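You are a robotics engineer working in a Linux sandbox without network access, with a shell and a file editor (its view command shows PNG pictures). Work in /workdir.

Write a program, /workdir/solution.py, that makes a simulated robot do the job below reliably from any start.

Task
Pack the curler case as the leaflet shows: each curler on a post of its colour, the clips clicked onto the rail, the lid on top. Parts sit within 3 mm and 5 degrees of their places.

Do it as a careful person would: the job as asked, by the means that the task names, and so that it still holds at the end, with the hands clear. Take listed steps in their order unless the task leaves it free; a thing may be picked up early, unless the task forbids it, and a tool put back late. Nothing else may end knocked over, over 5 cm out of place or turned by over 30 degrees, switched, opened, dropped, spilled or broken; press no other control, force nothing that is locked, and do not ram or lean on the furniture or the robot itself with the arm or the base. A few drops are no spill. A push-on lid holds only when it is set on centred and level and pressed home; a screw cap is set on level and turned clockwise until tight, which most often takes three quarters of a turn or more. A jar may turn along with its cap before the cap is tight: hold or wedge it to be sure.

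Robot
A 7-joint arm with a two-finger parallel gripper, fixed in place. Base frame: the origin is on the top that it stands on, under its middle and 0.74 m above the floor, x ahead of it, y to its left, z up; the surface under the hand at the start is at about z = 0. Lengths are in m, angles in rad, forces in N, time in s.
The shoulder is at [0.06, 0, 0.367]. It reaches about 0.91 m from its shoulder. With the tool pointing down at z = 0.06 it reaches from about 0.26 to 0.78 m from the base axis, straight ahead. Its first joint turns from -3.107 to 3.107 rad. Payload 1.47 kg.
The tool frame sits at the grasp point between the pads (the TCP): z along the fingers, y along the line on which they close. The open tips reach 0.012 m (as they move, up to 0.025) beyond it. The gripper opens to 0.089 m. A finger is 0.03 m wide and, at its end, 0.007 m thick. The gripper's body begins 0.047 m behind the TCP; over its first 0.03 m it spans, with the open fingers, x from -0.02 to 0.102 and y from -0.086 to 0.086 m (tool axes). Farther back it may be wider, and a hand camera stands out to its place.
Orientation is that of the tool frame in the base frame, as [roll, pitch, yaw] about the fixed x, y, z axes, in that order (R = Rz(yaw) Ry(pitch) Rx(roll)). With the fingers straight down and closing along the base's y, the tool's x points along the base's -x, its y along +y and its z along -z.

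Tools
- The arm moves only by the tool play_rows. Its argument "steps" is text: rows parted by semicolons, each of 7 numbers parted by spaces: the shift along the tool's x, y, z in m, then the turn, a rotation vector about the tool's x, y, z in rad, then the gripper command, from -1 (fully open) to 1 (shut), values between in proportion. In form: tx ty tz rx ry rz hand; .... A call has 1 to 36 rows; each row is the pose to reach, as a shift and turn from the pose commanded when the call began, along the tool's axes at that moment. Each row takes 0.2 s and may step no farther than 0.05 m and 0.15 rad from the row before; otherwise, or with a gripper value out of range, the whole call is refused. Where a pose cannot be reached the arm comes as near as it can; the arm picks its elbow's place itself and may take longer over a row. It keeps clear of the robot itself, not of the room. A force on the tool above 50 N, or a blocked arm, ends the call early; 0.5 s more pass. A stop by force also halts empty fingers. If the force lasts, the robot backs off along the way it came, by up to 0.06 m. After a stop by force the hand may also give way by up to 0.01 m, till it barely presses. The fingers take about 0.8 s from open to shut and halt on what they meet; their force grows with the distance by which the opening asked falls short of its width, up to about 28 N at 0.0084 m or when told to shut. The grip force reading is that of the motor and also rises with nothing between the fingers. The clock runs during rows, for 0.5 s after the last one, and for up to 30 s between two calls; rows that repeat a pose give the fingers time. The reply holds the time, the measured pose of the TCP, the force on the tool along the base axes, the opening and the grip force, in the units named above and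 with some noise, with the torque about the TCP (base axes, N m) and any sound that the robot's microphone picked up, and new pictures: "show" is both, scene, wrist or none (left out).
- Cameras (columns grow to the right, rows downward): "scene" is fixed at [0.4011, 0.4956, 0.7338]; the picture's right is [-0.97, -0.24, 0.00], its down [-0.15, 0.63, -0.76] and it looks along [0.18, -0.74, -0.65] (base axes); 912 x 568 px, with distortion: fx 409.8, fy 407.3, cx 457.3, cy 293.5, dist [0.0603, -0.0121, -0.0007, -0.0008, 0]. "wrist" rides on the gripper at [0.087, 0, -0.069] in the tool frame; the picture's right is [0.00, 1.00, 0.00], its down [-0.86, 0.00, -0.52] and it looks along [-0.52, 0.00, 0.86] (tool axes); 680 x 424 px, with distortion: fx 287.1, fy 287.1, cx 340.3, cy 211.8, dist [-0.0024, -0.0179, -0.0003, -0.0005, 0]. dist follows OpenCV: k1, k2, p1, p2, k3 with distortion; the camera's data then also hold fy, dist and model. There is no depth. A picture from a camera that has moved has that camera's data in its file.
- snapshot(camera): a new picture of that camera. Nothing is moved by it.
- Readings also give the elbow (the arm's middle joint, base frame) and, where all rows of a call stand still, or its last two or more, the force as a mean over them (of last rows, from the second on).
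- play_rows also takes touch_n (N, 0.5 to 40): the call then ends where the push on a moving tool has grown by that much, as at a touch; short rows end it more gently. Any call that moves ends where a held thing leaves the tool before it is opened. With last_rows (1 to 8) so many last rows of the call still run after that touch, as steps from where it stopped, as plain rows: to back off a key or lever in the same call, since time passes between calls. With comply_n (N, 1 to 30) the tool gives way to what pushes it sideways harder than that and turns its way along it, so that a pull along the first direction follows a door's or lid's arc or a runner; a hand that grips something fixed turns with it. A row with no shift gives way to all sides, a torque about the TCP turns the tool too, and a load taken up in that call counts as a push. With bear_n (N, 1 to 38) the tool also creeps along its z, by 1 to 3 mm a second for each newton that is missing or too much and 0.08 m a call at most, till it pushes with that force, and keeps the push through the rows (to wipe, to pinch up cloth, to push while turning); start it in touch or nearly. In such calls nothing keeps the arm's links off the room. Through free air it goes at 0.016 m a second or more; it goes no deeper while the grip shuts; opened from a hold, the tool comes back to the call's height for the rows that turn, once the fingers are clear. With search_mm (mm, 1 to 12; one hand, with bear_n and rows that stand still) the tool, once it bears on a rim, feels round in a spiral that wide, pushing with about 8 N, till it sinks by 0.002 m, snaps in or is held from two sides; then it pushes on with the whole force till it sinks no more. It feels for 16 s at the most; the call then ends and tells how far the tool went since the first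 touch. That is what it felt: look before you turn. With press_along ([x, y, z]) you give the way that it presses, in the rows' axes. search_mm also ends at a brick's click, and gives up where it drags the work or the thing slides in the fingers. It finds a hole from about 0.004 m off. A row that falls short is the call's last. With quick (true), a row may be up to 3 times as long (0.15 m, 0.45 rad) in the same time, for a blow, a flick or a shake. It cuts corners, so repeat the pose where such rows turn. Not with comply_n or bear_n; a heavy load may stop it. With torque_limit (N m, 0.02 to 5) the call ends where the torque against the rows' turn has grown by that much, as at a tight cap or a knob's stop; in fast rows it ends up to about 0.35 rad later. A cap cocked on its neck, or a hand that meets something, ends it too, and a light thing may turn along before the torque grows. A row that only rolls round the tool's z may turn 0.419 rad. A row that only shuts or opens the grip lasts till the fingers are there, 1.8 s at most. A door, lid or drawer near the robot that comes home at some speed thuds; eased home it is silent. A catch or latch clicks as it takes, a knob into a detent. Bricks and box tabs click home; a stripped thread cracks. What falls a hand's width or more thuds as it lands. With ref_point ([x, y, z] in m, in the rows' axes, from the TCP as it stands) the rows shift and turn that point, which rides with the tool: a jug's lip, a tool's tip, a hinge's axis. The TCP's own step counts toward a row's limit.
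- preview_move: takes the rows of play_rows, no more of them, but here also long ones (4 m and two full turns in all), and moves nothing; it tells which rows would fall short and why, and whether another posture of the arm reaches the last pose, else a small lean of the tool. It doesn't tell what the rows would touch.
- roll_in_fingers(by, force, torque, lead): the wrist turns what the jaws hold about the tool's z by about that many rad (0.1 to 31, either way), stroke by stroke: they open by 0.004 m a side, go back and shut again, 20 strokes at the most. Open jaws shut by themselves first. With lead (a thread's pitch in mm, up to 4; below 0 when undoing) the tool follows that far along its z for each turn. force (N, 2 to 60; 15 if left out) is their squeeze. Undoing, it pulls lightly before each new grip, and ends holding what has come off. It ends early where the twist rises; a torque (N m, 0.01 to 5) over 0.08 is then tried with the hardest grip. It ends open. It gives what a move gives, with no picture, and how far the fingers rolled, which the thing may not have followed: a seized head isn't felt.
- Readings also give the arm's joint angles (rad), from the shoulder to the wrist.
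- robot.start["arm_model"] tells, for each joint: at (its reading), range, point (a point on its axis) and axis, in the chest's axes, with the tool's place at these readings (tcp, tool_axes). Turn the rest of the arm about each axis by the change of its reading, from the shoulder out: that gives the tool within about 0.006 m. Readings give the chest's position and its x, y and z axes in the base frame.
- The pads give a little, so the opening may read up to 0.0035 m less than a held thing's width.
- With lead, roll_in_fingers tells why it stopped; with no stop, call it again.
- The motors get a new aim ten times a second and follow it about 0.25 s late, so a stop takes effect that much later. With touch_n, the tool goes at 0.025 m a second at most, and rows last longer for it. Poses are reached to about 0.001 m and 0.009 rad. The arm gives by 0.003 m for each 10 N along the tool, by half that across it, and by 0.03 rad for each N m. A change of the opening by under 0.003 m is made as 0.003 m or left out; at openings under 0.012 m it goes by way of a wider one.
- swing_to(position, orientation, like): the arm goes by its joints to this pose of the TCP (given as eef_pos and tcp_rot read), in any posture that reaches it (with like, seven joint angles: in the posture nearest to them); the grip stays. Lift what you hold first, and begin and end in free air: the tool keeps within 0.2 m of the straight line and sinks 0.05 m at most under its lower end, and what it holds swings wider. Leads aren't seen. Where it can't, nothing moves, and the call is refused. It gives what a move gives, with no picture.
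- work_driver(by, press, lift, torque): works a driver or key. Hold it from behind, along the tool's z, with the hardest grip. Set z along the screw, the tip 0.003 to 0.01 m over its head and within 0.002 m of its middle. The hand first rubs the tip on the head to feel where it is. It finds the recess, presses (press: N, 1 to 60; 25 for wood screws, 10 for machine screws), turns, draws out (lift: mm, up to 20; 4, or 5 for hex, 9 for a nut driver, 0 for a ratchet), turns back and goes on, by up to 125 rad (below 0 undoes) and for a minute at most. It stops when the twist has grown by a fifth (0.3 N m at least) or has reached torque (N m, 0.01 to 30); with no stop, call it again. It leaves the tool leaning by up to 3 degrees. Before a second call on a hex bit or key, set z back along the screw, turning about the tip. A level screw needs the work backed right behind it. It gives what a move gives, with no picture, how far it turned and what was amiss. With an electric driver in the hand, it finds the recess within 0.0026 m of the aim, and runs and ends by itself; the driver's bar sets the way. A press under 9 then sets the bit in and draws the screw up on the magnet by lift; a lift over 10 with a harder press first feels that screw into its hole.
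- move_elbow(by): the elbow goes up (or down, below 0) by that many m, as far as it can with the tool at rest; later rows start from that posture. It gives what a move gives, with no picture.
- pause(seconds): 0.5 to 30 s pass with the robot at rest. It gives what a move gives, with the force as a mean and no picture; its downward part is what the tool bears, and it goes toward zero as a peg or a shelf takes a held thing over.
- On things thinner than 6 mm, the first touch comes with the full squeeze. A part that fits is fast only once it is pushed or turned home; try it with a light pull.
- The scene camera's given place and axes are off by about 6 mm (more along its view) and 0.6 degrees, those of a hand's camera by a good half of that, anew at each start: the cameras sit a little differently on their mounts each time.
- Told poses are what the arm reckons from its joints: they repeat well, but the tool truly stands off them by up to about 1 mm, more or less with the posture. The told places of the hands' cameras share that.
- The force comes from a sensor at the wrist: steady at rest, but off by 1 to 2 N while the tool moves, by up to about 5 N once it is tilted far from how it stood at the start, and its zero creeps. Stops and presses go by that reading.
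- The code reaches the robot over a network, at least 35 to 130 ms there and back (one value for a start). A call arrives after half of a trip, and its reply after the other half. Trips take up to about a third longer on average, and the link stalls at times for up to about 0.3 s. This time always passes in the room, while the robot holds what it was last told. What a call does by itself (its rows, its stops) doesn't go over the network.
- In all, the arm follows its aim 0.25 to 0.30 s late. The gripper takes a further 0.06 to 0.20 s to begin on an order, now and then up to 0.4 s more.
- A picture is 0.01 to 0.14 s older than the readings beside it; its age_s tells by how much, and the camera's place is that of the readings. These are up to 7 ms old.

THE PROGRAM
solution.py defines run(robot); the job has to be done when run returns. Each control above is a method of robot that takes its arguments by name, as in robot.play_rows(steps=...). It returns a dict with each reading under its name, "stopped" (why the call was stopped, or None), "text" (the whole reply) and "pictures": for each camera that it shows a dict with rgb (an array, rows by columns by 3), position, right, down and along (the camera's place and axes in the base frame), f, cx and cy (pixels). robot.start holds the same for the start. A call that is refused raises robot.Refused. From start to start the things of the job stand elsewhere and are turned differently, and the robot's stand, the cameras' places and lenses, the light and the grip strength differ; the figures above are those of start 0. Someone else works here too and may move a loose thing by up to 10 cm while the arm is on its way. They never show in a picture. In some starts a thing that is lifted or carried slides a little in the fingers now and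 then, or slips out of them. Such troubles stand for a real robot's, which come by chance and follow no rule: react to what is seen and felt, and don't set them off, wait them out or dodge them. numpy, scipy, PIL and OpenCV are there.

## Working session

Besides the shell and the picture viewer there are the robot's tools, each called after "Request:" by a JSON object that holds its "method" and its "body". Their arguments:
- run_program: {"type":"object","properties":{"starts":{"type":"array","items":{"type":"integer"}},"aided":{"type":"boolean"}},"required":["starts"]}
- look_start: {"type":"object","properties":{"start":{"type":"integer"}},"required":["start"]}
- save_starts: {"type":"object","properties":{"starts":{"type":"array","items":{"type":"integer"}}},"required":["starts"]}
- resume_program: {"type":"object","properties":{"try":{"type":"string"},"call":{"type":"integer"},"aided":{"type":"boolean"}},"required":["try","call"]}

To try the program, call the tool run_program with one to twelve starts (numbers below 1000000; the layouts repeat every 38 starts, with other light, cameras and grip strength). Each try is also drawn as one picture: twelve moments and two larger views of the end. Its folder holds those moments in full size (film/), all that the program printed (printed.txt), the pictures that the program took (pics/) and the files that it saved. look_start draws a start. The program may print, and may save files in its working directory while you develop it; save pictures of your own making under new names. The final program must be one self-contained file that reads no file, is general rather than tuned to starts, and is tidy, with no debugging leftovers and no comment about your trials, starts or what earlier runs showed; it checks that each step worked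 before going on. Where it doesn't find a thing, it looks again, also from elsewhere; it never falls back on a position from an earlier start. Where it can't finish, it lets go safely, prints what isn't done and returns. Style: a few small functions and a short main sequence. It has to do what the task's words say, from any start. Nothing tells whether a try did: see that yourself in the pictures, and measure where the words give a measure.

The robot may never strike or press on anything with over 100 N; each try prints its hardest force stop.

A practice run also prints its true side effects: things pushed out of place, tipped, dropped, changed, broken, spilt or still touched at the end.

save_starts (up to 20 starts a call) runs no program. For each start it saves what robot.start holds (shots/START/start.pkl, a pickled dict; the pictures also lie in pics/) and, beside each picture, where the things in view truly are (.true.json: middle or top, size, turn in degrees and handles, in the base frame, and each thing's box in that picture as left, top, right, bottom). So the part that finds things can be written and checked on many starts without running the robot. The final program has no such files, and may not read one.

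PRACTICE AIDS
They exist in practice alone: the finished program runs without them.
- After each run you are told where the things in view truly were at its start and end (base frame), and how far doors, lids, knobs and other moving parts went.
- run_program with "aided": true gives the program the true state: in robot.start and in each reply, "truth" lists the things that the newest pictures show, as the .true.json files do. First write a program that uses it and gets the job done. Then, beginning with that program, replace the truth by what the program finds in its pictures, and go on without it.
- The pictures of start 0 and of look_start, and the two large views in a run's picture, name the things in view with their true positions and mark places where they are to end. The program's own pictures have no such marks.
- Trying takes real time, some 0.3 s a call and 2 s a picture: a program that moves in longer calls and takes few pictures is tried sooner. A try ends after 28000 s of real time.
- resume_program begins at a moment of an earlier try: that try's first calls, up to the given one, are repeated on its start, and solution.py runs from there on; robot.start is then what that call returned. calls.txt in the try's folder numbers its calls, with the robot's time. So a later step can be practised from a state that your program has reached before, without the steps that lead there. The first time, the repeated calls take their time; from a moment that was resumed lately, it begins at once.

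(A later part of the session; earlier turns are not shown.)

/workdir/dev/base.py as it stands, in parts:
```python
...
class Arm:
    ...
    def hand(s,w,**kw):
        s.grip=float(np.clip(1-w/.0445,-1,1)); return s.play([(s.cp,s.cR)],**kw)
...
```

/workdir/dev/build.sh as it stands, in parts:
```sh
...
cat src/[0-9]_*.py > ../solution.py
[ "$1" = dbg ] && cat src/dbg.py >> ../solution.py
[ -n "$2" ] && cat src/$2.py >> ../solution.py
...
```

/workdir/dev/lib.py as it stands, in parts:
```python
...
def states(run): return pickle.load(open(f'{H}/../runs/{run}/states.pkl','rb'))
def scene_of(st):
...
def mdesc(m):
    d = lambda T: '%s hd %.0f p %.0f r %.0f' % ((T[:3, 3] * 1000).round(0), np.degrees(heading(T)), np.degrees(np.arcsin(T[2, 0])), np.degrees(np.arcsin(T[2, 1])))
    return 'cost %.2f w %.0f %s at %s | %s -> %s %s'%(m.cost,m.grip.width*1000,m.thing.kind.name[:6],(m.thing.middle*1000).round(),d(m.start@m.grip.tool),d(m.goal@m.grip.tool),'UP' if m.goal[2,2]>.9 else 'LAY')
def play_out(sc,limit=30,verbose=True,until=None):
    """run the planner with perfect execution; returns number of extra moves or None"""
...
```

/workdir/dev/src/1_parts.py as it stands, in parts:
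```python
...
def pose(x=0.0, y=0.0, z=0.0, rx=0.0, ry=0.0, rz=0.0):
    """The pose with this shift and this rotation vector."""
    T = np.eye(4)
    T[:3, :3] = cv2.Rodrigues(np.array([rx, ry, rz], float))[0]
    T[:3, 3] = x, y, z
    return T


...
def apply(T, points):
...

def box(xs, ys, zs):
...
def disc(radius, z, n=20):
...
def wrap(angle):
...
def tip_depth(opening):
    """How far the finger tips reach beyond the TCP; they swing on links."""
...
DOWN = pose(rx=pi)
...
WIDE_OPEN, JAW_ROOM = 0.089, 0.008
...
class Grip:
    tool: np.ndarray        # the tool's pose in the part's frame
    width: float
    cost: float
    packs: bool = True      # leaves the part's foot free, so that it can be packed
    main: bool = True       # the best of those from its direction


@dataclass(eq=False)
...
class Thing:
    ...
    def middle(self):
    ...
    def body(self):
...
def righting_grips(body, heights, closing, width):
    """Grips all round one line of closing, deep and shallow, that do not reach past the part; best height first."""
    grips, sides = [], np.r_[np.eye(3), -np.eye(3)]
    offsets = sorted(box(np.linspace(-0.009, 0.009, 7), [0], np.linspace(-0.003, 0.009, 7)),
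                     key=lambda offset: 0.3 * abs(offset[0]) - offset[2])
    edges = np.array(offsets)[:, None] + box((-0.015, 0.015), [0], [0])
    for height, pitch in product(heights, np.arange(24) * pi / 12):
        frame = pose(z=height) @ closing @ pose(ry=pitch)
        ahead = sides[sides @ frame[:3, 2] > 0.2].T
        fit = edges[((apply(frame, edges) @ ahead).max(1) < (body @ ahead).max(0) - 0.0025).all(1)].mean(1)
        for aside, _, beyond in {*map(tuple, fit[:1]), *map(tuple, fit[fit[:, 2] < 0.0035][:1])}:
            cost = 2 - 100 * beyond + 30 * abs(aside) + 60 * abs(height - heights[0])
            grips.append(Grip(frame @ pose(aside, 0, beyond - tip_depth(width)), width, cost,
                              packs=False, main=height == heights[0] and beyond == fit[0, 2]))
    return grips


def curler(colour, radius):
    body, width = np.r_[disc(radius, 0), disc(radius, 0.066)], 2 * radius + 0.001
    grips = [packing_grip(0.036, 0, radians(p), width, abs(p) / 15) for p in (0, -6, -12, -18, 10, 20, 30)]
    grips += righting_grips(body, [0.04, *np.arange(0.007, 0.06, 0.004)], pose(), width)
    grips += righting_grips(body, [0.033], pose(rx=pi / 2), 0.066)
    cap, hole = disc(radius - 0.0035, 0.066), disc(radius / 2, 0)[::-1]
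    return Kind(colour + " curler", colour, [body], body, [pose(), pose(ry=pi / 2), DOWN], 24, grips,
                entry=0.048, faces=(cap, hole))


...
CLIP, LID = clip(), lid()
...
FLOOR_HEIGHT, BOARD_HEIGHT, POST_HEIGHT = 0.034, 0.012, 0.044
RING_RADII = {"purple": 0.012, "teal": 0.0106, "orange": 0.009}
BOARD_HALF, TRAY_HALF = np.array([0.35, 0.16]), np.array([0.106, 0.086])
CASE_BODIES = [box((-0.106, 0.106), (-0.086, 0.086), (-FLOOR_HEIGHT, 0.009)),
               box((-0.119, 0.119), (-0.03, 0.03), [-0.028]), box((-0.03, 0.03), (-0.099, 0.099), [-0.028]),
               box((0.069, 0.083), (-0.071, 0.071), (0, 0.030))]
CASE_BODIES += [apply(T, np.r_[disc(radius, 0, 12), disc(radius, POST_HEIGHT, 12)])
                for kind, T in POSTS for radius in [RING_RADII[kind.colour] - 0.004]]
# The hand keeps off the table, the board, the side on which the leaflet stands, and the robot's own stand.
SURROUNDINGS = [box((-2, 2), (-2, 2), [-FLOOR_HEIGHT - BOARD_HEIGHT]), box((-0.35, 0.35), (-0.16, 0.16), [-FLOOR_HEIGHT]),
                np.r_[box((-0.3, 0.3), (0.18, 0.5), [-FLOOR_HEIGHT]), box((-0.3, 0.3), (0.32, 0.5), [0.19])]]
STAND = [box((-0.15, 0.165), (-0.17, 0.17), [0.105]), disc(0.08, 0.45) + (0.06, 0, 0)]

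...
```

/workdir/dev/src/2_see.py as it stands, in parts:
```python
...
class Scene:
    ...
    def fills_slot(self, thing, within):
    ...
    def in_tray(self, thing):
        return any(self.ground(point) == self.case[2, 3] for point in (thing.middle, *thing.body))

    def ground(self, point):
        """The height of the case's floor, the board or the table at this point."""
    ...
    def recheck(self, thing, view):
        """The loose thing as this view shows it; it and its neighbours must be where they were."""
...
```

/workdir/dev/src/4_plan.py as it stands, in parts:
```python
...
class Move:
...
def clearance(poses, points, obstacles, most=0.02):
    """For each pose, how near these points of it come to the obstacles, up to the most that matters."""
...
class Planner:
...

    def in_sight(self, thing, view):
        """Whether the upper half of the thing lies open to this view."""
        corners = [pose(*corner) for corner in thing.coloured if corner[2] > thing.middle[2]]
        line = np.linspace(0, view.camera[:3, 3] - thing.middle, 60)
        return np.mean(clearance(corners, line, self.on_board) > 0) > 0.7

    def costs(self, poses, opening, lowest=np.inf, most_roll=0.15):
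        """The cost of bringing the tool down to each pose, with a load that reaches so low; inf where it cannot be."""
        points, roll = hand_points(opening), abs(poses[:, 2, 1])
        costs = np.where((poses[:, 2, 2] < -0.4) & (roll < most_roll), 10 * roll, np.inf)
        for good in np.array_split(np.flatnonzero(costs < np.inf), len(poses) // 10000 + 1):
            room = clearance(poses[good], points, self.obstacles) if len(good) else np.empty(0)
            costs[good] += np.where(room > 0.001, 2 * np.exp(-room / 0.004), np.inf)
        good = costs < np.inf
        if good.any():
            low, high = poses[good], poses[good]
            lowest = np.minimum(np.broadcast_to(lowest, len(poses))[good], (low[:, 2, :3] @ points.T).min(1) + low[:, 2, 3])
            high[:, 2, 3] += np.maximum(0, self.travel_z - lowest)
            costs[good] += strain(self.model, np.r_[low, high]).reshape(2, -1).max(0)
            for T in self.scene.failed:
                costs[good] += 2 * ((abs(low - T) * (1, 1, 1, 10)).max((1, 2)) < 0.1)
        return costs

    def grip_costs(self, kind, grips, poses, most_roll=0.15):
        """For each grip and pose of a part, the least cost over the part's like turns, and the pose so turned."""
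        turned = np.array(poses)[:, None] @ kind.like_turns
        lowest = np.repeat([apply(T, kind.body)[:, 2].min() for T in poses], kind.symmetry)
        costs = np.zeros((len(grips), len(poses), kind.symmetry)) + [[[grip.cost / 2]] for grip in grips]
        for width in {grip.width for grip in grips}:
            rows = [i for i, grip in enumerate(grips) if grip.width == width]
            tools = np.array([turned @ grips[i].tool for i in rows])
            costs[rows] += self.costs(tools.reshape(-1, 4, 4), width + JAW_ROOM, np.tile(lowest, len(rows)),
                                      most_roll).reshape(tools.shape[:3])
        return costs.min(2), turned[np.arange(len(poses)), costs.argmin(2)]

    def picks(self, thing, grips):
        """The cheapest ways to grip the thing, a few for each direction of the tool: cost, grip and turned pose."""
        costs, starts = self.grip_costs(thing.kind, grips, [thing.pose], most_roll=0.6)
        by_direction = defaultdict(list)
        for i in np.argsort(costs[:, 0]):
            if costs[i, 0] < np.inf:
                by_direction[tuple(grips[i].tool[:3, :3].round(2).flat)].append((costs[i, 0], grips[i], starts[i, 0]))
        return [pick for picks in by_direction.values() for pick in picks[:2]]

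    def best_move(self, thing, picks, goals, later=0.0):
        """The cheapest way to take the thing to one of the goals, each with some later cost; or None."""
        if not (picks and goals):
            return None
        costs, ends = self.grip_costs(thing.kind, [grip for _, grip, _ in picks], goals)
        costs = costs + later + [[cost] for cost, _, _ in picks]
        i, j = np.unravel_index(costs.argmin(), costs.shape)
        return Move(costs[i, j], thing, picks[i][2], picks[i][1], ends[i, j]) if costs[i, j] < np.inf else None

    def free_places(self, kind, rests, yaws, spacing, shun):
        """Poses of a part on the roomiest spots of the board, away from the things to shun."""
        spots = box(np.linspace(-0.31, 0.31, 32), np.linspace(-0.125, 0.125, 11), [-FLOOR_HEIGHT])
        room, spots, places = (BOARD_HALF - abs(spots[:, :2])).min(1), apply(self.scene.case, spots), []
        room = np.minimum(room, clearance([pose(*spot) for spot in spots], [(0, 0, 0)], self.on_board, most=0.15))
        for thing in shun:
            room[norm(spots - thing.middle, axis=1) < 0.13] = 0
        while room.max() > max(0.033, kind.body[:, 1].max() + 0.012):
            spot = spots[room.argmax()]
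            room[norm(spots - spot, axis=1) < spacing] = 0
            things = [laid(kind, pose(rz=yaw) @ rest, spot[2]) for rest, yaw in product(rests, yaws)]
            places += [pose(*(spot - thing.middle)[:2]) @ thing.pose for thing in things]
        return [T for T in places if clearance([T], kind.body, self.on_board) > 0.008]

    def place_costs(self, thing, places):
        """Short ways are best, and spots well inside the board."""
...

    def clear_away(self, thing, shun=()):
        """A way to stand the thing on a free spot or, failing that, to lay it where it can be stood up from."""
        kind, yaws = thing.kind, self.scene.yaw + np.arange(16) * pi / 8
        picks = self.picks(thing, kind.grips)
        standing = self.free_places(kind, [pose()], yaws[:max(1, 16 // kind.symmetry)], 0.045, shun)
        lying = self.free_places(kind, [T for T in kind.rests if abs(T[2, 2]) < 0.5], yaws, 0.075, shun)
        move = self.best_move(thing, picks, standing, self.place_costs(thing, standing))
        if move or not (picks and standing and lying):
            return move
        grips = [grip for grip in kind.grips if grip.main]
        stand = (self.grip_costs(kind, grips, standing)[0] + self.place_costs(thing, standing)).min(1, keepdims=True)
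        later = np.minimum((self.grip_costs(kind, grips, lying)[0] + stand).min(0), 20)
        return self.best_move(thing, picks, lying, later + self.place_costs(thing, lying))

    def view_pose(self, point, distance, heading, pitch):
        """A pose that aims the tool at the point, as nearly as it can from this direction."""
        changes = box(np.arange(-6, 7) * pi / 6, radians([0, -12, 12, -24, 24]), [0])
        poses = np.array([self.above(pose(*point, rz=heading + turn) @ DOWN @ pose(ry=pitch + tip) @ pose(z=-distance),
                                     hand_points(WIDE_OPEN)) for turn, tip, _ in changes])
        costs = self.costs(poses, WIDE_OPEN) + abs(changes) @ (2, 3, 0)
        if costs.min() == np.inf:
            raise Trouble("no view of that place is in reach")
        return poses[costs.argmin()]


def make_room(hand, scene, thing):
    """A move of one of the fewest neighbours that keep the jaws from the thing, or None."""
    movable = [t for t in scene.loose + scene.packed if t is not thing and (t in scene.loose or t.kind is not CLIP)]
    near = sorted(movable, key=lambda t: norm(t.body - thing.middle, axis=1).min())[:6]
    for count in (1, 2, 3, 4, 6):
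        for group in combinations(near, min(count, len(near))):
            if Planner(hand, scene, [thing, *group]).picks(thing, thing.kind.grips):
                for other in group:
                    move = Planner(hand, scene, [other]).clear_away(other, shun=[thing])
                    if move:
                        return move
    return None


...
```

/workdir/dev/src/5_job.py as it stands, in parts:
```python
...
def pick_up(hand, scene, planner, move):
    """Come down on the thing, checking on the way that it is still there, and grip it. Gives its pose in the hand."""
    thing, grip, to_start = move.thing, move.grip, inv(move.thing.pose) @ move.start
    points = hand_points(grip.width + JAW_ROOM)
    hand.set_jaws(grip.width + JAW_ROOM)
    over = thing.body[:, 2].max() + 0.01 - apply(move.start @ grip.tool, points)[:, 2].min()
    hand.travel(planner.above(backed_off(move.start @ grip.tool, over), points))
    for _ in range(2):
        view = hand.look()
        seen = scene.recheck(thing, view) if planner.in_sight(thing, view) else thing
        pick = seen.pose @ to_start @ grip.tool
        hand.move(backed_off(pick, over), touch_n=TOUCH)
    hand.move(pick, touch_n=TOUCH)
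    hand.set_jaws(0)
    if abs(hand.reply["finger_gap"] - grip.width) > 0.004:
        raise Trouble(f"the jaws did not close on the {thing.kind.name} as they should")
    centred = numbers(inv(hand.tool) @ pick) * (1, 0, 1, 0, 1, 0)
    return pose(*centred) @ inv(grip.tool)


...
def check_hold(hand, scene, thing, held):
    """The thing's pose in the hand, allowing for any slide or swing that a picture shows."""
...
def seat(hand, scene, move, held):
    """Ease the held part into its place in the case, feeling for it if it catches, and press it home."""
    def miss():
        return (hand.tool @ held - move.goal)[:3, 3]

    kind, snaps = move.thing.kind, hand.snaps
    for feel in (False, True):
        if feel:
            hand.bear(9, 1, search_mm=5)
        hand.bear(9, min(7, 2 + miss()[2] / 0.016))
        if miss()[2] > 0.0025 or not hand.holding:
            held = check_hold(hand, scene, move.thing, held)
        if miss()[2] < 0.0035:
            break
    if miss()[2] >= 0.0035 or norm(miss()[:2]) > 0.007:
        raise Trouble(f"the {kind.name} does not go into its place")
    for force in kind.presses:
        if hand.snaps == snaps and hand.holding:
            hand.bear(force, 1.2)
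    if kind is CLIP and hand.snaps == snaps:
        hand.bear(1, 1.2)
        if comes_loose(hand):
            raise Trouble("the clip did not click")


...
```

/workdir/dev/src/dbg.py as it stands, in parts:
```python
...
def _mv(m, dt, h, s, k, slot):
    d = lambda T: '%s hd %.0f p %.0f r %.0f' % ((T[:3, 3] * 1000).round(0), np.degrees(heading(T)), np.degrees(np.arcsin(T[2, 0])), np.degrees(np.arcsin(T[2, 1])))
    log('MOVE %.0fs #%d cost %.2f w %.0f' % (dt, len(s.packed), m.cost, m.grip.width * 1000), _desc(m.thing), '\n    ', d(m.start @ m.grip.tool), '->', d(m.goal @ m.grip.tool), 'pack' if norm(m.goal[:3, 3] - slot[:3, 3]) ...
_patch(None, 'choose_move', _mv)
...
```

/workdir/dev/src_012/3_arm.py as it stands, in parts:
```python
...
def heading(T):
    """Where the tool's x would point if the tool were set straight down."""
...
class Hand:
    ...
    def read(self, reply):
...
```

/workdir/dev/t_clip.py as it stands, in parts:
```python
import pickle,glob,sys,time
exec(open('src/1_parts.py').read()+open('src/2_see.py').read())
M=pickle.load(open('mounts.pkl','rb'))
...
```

View /workdir/dev/m.png

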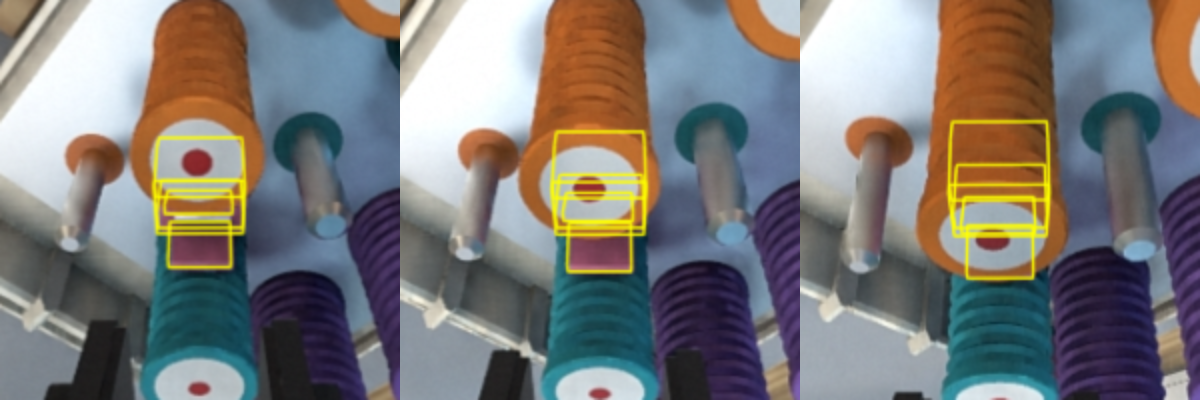

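```bash
cd /workdir/dev; python - <<'EOF'
p='src/1_parts.py'; s=open(p).read()
s=s.replace('''    main: bool = True       # the best of those from its direction
''','''    main: bool = True       # the best of those from its direction
    rough: bool = False     # does not match the part's faces, so the part may turn as the jaws close
''')
s=s.replace('''def curler(colour, radius):''','''def rough_grips(thing, yaw):
    """Pinches from straight above, for a thing as it lies."""
    grips, solid = [], np.linspace(thing.body[:, None], thing.body, 5).reshape(-1, 3)
    for turn, aside, depth in product(yaw + np.arange(24) * pi / 12, (0, -0.005, 0.005, -0.01, 0.01), (0.009, 0.003)):
        frame = pose(*thing.middle, rz=turn) @ DOWN @ pose(aside, 0, depth)
        along, across, _ = apply(inv(frame), solid).T
        across = across[abs(along) < 0.018]
        width = 0.002 * np.ceil(np.ptp(across) / 0.002)
        tool = inv(thing.pose) @ frame @ pose(0, across.min() + width / 2, -tip_depth(width))
        grips.append(Grip(tool, width, 3 + 100 * (width + abs(aside) - depth), packs=False, rough=True))
    return [] if thing.kind is LID else grips


def curler(colour, radius):''')
s=s.replace('''CASE_BODIES = [box((-0.106, 0.106), (-0.086, 0.086), (-FLOOR_HEIGHT, 0.009)),
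               box((-0.119, 0.119), (-0.03, 0.03), [-0.028]), box((-0.03, 0.03), (-0.099, 0.099), [-0.028]),
               box((0.069, 0.083), (-0.071, 0.071), (0, 0.030))]
CASE_BODIES += [apply(T, np.r_[disc(radius, 0, 12), disc(radius, POST_HEIGHT, 12)])
                for kind, T in POSTS for radius in [RING_RADII[kind.colour] - 0.004]]
''','''CASE_BODIES = [
    box((-0.106, 0.106), (-0.086, 0.086), (-FLOOR_HEIGHT, 0)),                                      # base
    *(box((0.098, 0.106), (-0.086, 0.086), (0, 0.009)) * (side, 1, 1) for side in (1, -1)),         # rim
    *(box((-0.106, 0.106), (0.078, 0.086), (0, 0.009)) * (1, side, 1) for side in (1, -1)),
    box((-0.119, 0.119), (-0.03, 0.03), [-0.028]), box((-0.03, 0.03), (-0.099, 0.099), [-0.028]),   # stops
    box((0.069, 0.083), (-0.071, 0.071), (0, 0.030)),                                               # rail
    *(apply(T, np.r_[disc(radius, 0, 12), disc(radius, POST_HEIGHT, 12)])                           # posts
      for kind, T in POSTS for radius in [RING_RADII[kind.colour] - 0.004])]
''')
open(p,'w').write(s)

p='src/2_see.py'; s=open(p).read()
s=s.replace('''        return any(self.ground(point) == self.case[2, 3] for point in (thing.middle, *thing.body))''','''        """Whether some of the thing is over the case's floor."""
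        points = np.linspace(thing.middle, thing.body, 4).reshape(-1, 3)
        return (abs(apply(inv(self.case), points)[:, :2]) < TRAY_HALF).all(1).any()''')
open(p,'w').write(s)

p='src/4_plan.py'; s=open(p).read()
old=s[s.index('    def in_sight('):s.index('    def costs(')]
new='''    def in_sight(self, thing, view):
        """Whether the upper half of the thing lies open to this view."""
        lines = [np.linspace(corner, view.camera[:3, 3], 60) for corner in thing.coloured if corner[2] > thing.middle[2]]
        return np.mean([clearance([np.eye(4)], line, self.on_board) > 0 for line in lines]) > 0.7

'''
s=s.replace(old,new)
old=s[s.index('    def grip_costs('):s.index('    def free_places(')]
new='''    def grip_costs(self, kind, grips, poses, most_roll=0.15):
        """The cost for each grip, pose of a part and like turn of it; and the poses so turned."""
        turned = np.array(poses)[:, None] @ kind.like_turns
        lowest = np.repeat([apply(T, kind.body)[:, 2].min() for T in poses], kind.symmetry)
        costs = np.zeros((len(grips), len(poses), kind.symmetry)) + [[[grip.cost / 2]] for grip in grips]
        for width in {grip.width for grip in grips}:
            rows = [i for i, grip in enumerate(grips) if grip.width == width]
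            tools = np.array([turned @ grips[i].tool for i in rows])
            costs[rows] += self.costs(tools.reshape(-1, 4, 4), width + JAW_ROOM, np.tile(lowest, len(rows)),
                                      most_roll).reshape(tools.shape[:3])
        return costs, turned

    def picks(self, thing, grips):
        """The cheapest ways to grip the thing, a few for each direction of the tool: cost, grip and turned pose."""
        costs, (starts,) = self.grip_costs(thing.kind, grips, [thing.pose], 0.75 if thing.kind is LID else 0.6)
        by_direction = defaultdict(list)
        for cost, i, turn in sorted((row.min(), i, row.argmin()) for i, row in enumerate(costs)):
            if cost < np.inf:
                by_direction[tuple(grips[i].tool[:3, :3].round(2).flat)].append((cost, grips[i], starts[turn]))
        return [pick for picks in by_direction.values() for pick in picks[:2]]

    def best_move(self, thing, picks, goals, later=0.0):
        """The cheapest way to take the thing to one of the goals, each with some later cost; or None."""
        if not (picks and goals):
            return None
        costs, ends = self.grip_costs(thing.kind, [grip for _, grip, _ in picks], goals)
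        for row, (cost, grip, start) in zip(costs, picks):
            turns = abs(wrap(heading(ends @ grip.tool) - heading(start @ grip.tool)))
            row += cost + 0.15 * turns + np.reshape(later, (-1, 1))
        i, j, k = np.unravel_index(costs.argmin(), costs.shape)
        return Move(costs.min(), thing, picks[i][2], picks[i][1], ends[j, k]) if costs.min() < np.inf else None

'''
s=s.replace(old,new)
old=s[s.index('    def clear_away('):s.index('    def view_pose(')]
new='''    def clear_away(self, thing, shun=()):
        """A way to stand the thing on a free spot; else to lay it where it can be stood up from; else to get it out."""
        kind, yaws = thing.kind, self.scene.yaw + np.arange(16) * pi / 8
        picks = self.picks(thing, kind.grips)
        standing = self.free_places(kind, [pose()], yaws[:max(1, 16 // kind.symmetry)], 0.045, shun)
        lying = self.free_places(kind, [T for T in kind.rests if abs(T[2, 2]) < 0.5], yaws, 0.075, shun)
        move = self.best_move(thing, picks, standing, self.place_costs(thing, standing))
        if not move and picks and standing and lying:
            grips = [grip for grip in kind.grips if grip.main]
            stand = (self.grip_costs(kind, grips, standing)[0].min(2) + self.place_costs(thing, standing)).min(1)
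            later = np.minimum((self.grip_costs(kind, grips, lying)[0].min(2) + stand[:, None]).min(0), 20)
            move = self.best_move(thing, picks, lying, later + self.place_costs(thing, lying))
        if not move and kind is not LID:
            picks = self.picks(thing, rough_grips(thing, self.scene.yaw))[:4]
            places = self.free_places(kind, [thing.pose], yaws[::4], 0.075, [thing, *shun])
            move = self.best_move(thing, picks, places, self.place_costs(thing, places))
        return move

'''
s=s.replace(old,new)
s=s.replace('''    for count in (1, 2, 3, 4, 6):
''','''    grips = thing.kind.grips + (rough_grips(thing, scene.yaw) if thing.kind is not LID else [])
    for count in (1, 2, 3, 4, 6):
''').replace(".picks(thing, thing.kind.grips):",".picks(thing, grips):")
open(p,'w').write(s)
p='src/1_parts.py'; s=open(p).read()
s=s.replace("    return [] if thing.kind is LID else grips\n","    return grips\n"); open(p,'w').write(s)

p='src/5_job.py'; s=open(p).read()
s=s.replace("seen = scene.recheck(thing, view) if planner.in_sight(thing, view) else thing","seen = scene.recheck(thing, view) if planner.in_sight(thing, view) and not scene.in_tray(thing) else thing")
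s=s.replace('''    if abs(hand.reply["finger_gap"] - grip.width) > 0.004:''','''    if not hand.holding or not grip.rough and abs(hand.reply["finger_gap"] - grip.width) > 0.004:''')
s=s.replace('''        held = check_hold(hand, scene, move.thing, held)
        if scene.fills_slot(''','''        if not move.grip.rough:
            held = check_hold(hand, scene, move.thing, held)
        if scene.fills_slot(''')
open(p,'w').write(s)
s=open('lib.py').read()
s=s.replace("'UP' if m.goal[2,2]>.9 else 'LAY')","('UP' if m.goal[2,2]>.9 else 'LAY')+' ROUGH'*m.grip.rough)"); open('lib.py','w').write(s)
s=open('src/dbg.py').read()
s=s.replace("else 'STAND' if m.goal[2, 2] > .9 else 'LAY')","else 'LAY ROUGH' if m.grip.rough else 'STAND' if m.goal[2, 2] > .9 else 'LAY')"); open('src/dbg.py','w').write(s)
EOF
cat > t_e2.py <<'EOF'
from lib import *
def at(run,look):
    S,T=states(run); sc=scene_of([s for n,s in S if n=='take_step' and s['look']>=look][0]); sc.failed=[]; return sc
if __name__=='__main__':
  a=sys.argv[1:]
  for run,look in zip(a[::2],a[1::2]):
    print(run,look); print('  extra',play_out(at(run,int(look))))
EOF
python t_e2.py 016_start20 202 016_start21 137 016_start22 138 016_start22 119 012_start10 47| cut -c1-170
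```

```text
016_start20 202
  1s cost 10.28 w 42 clip at [493. -94.  58.] | [494. -93.  78.] hd 120 p -0 r 0 -> [ 653. -204.   44.] hd 75 p -0 r 0 LAY ROUGH
  28s cost 6.78 w 25 orange at [402. -15.  24.] | [401. -14.  45.] hd -38 p -15 r 0 -> [332.  44.  45.] hd -67 p -15 r 0 LAY
  2s cost 4.04 w 25 orange at [333.  43.  24.] | [328.  55.  43.] hd 113 p -45 r 0 -> [394.   4.  58.] hd -105 p 45 r 0 UP
  1s cost 5.41 w 26 clip at [ 651. -204.   24.] | [ 646. -194.   44.] hd 119 p -32 r 0 -> [ 666. -198.   42.] hd -90 p 60 r 0 UP
  extra 4
016_start21 137
  10s cost 2.00 w 31 teal c at [ 453. -147.   80.] | [ 455. -145.  107.] hd 45 p -6 r 0 -> [339. -68.  73.] hd 15 p -6 r 0 UP
  10s cost 1.56 w 25 orange at [ 485. -114.   80.] | [ 487. -113.  107.] hd 45 p -6 r 0 -> [359. -17.  73.] hd 45 p -6 r 0 UP
  8s cost 2.39 w 31 teal c at [ 488. -182.   80.] | [ 488. -182.  107.] hd -135 p 0 r 0 -> [ 665. -220.   73.] hd -135 p 0 r 0 UP
  8s cost 2.14 w 25 orange at [ 521. -150.   80.] | [ 521. -150.  107.] hd 45 p 0 r 0 -> [ 640. -160.   73.] hd 45 p 0 r 0 UP
  1s cost 10.50 w 42 clip at [ 485. -146.   60.] | [ 485. -146.   74.] hd -135 p 0 r 0 -> [424.  20.  40.] hd -90 p 0 r 0 LAY ROUGH
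  1s cost 6.65 w 26 clip at [280.  -5.  24.] | [288.   6.  44.] hd 54 p -32 r 0 -> [521. -14.  43.] hd -112 p 60 r 0 UP
  18s cost 8.33 w 24 clip at [424.  20.  26.] | [433.  11.  47.] hd 134 p 15 r 0 -> [424.   7.  47.] hd 90 p 15 r 0 LAY
  1s cost 5.11 w 24 clip at [424.  20.  26.] | [424.  32.  45.] hd -90 p 45 r -0 -> [403.  -2.  43.] hd 45 p -45 r 0 UP
  extra 8
016_start22 138
   TROUBLE the lid cannot be gripped where it lies 2s
  extra None
016_start22 119
  extra 0
012_start10 47
  4s cost 2.41 w 37 purple at [ 463. -185.   93.] | [ 485. -177.  106.] hd -158 p 62 r 1 -> [387. -14.  71.] hd -149 p 0 r 0 UP
  18s cost 6.61 w 66 teal c at [464. -17.  26.] | [465. -13.  42.] hd -105 p 15 r 0 -> [406.   0.  42.] hd 113 p 15 r 0 LAY
  1s cost 4.18 w 31 teal c at [405.   4.  26.] | [415.   9.  43.] hd 23 p -45 r 0 -> [472.  29.  56.] hd -104 p 45 r 0 UP
  extra 3
```

```bash
cd /workdir; wc -l dev/src/*.py; cat dev/build.sh; ls runs
```

```text
  240 dev/src/1_parts.py
  310 dev/src/2_see.py
  150 dev/src/3_arm.py
  178 dev/src/4_plan.py
  248 dev/src/5_job.py
   68 dev/src/dbg.py
   26 dev/src/drop.py
   38 dev/src/resume.py
 1258 total
#!/bin/sh
cd /workdir/dev
cat src/[0-9]_*.py > ../solution.py
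[ "$1" = dbg ] && cat src/dbg.py >> ../solution.py
[ -n "$2" ] && cat src/$2.py >> ../solution.py
python -c "exec(open('/workdir/solution.py').read())" && wc -l ../solution.py
003_start0
004_start1
005_start1
006_start1
007_start2
007_start3
007_start4
007_start5
008_start5
009_start12
009_start2
009_start37
009_start5
009_start6
009_start9
010_start2
010_start4
011_start2
011_start4
012_start10
012_start11
012_start13
012_start14
012_start7
012_start8
013_start15
013_start16
013_start17
013_start18
015_start8
016_start19
016_start20
016_start21
016_start22
```

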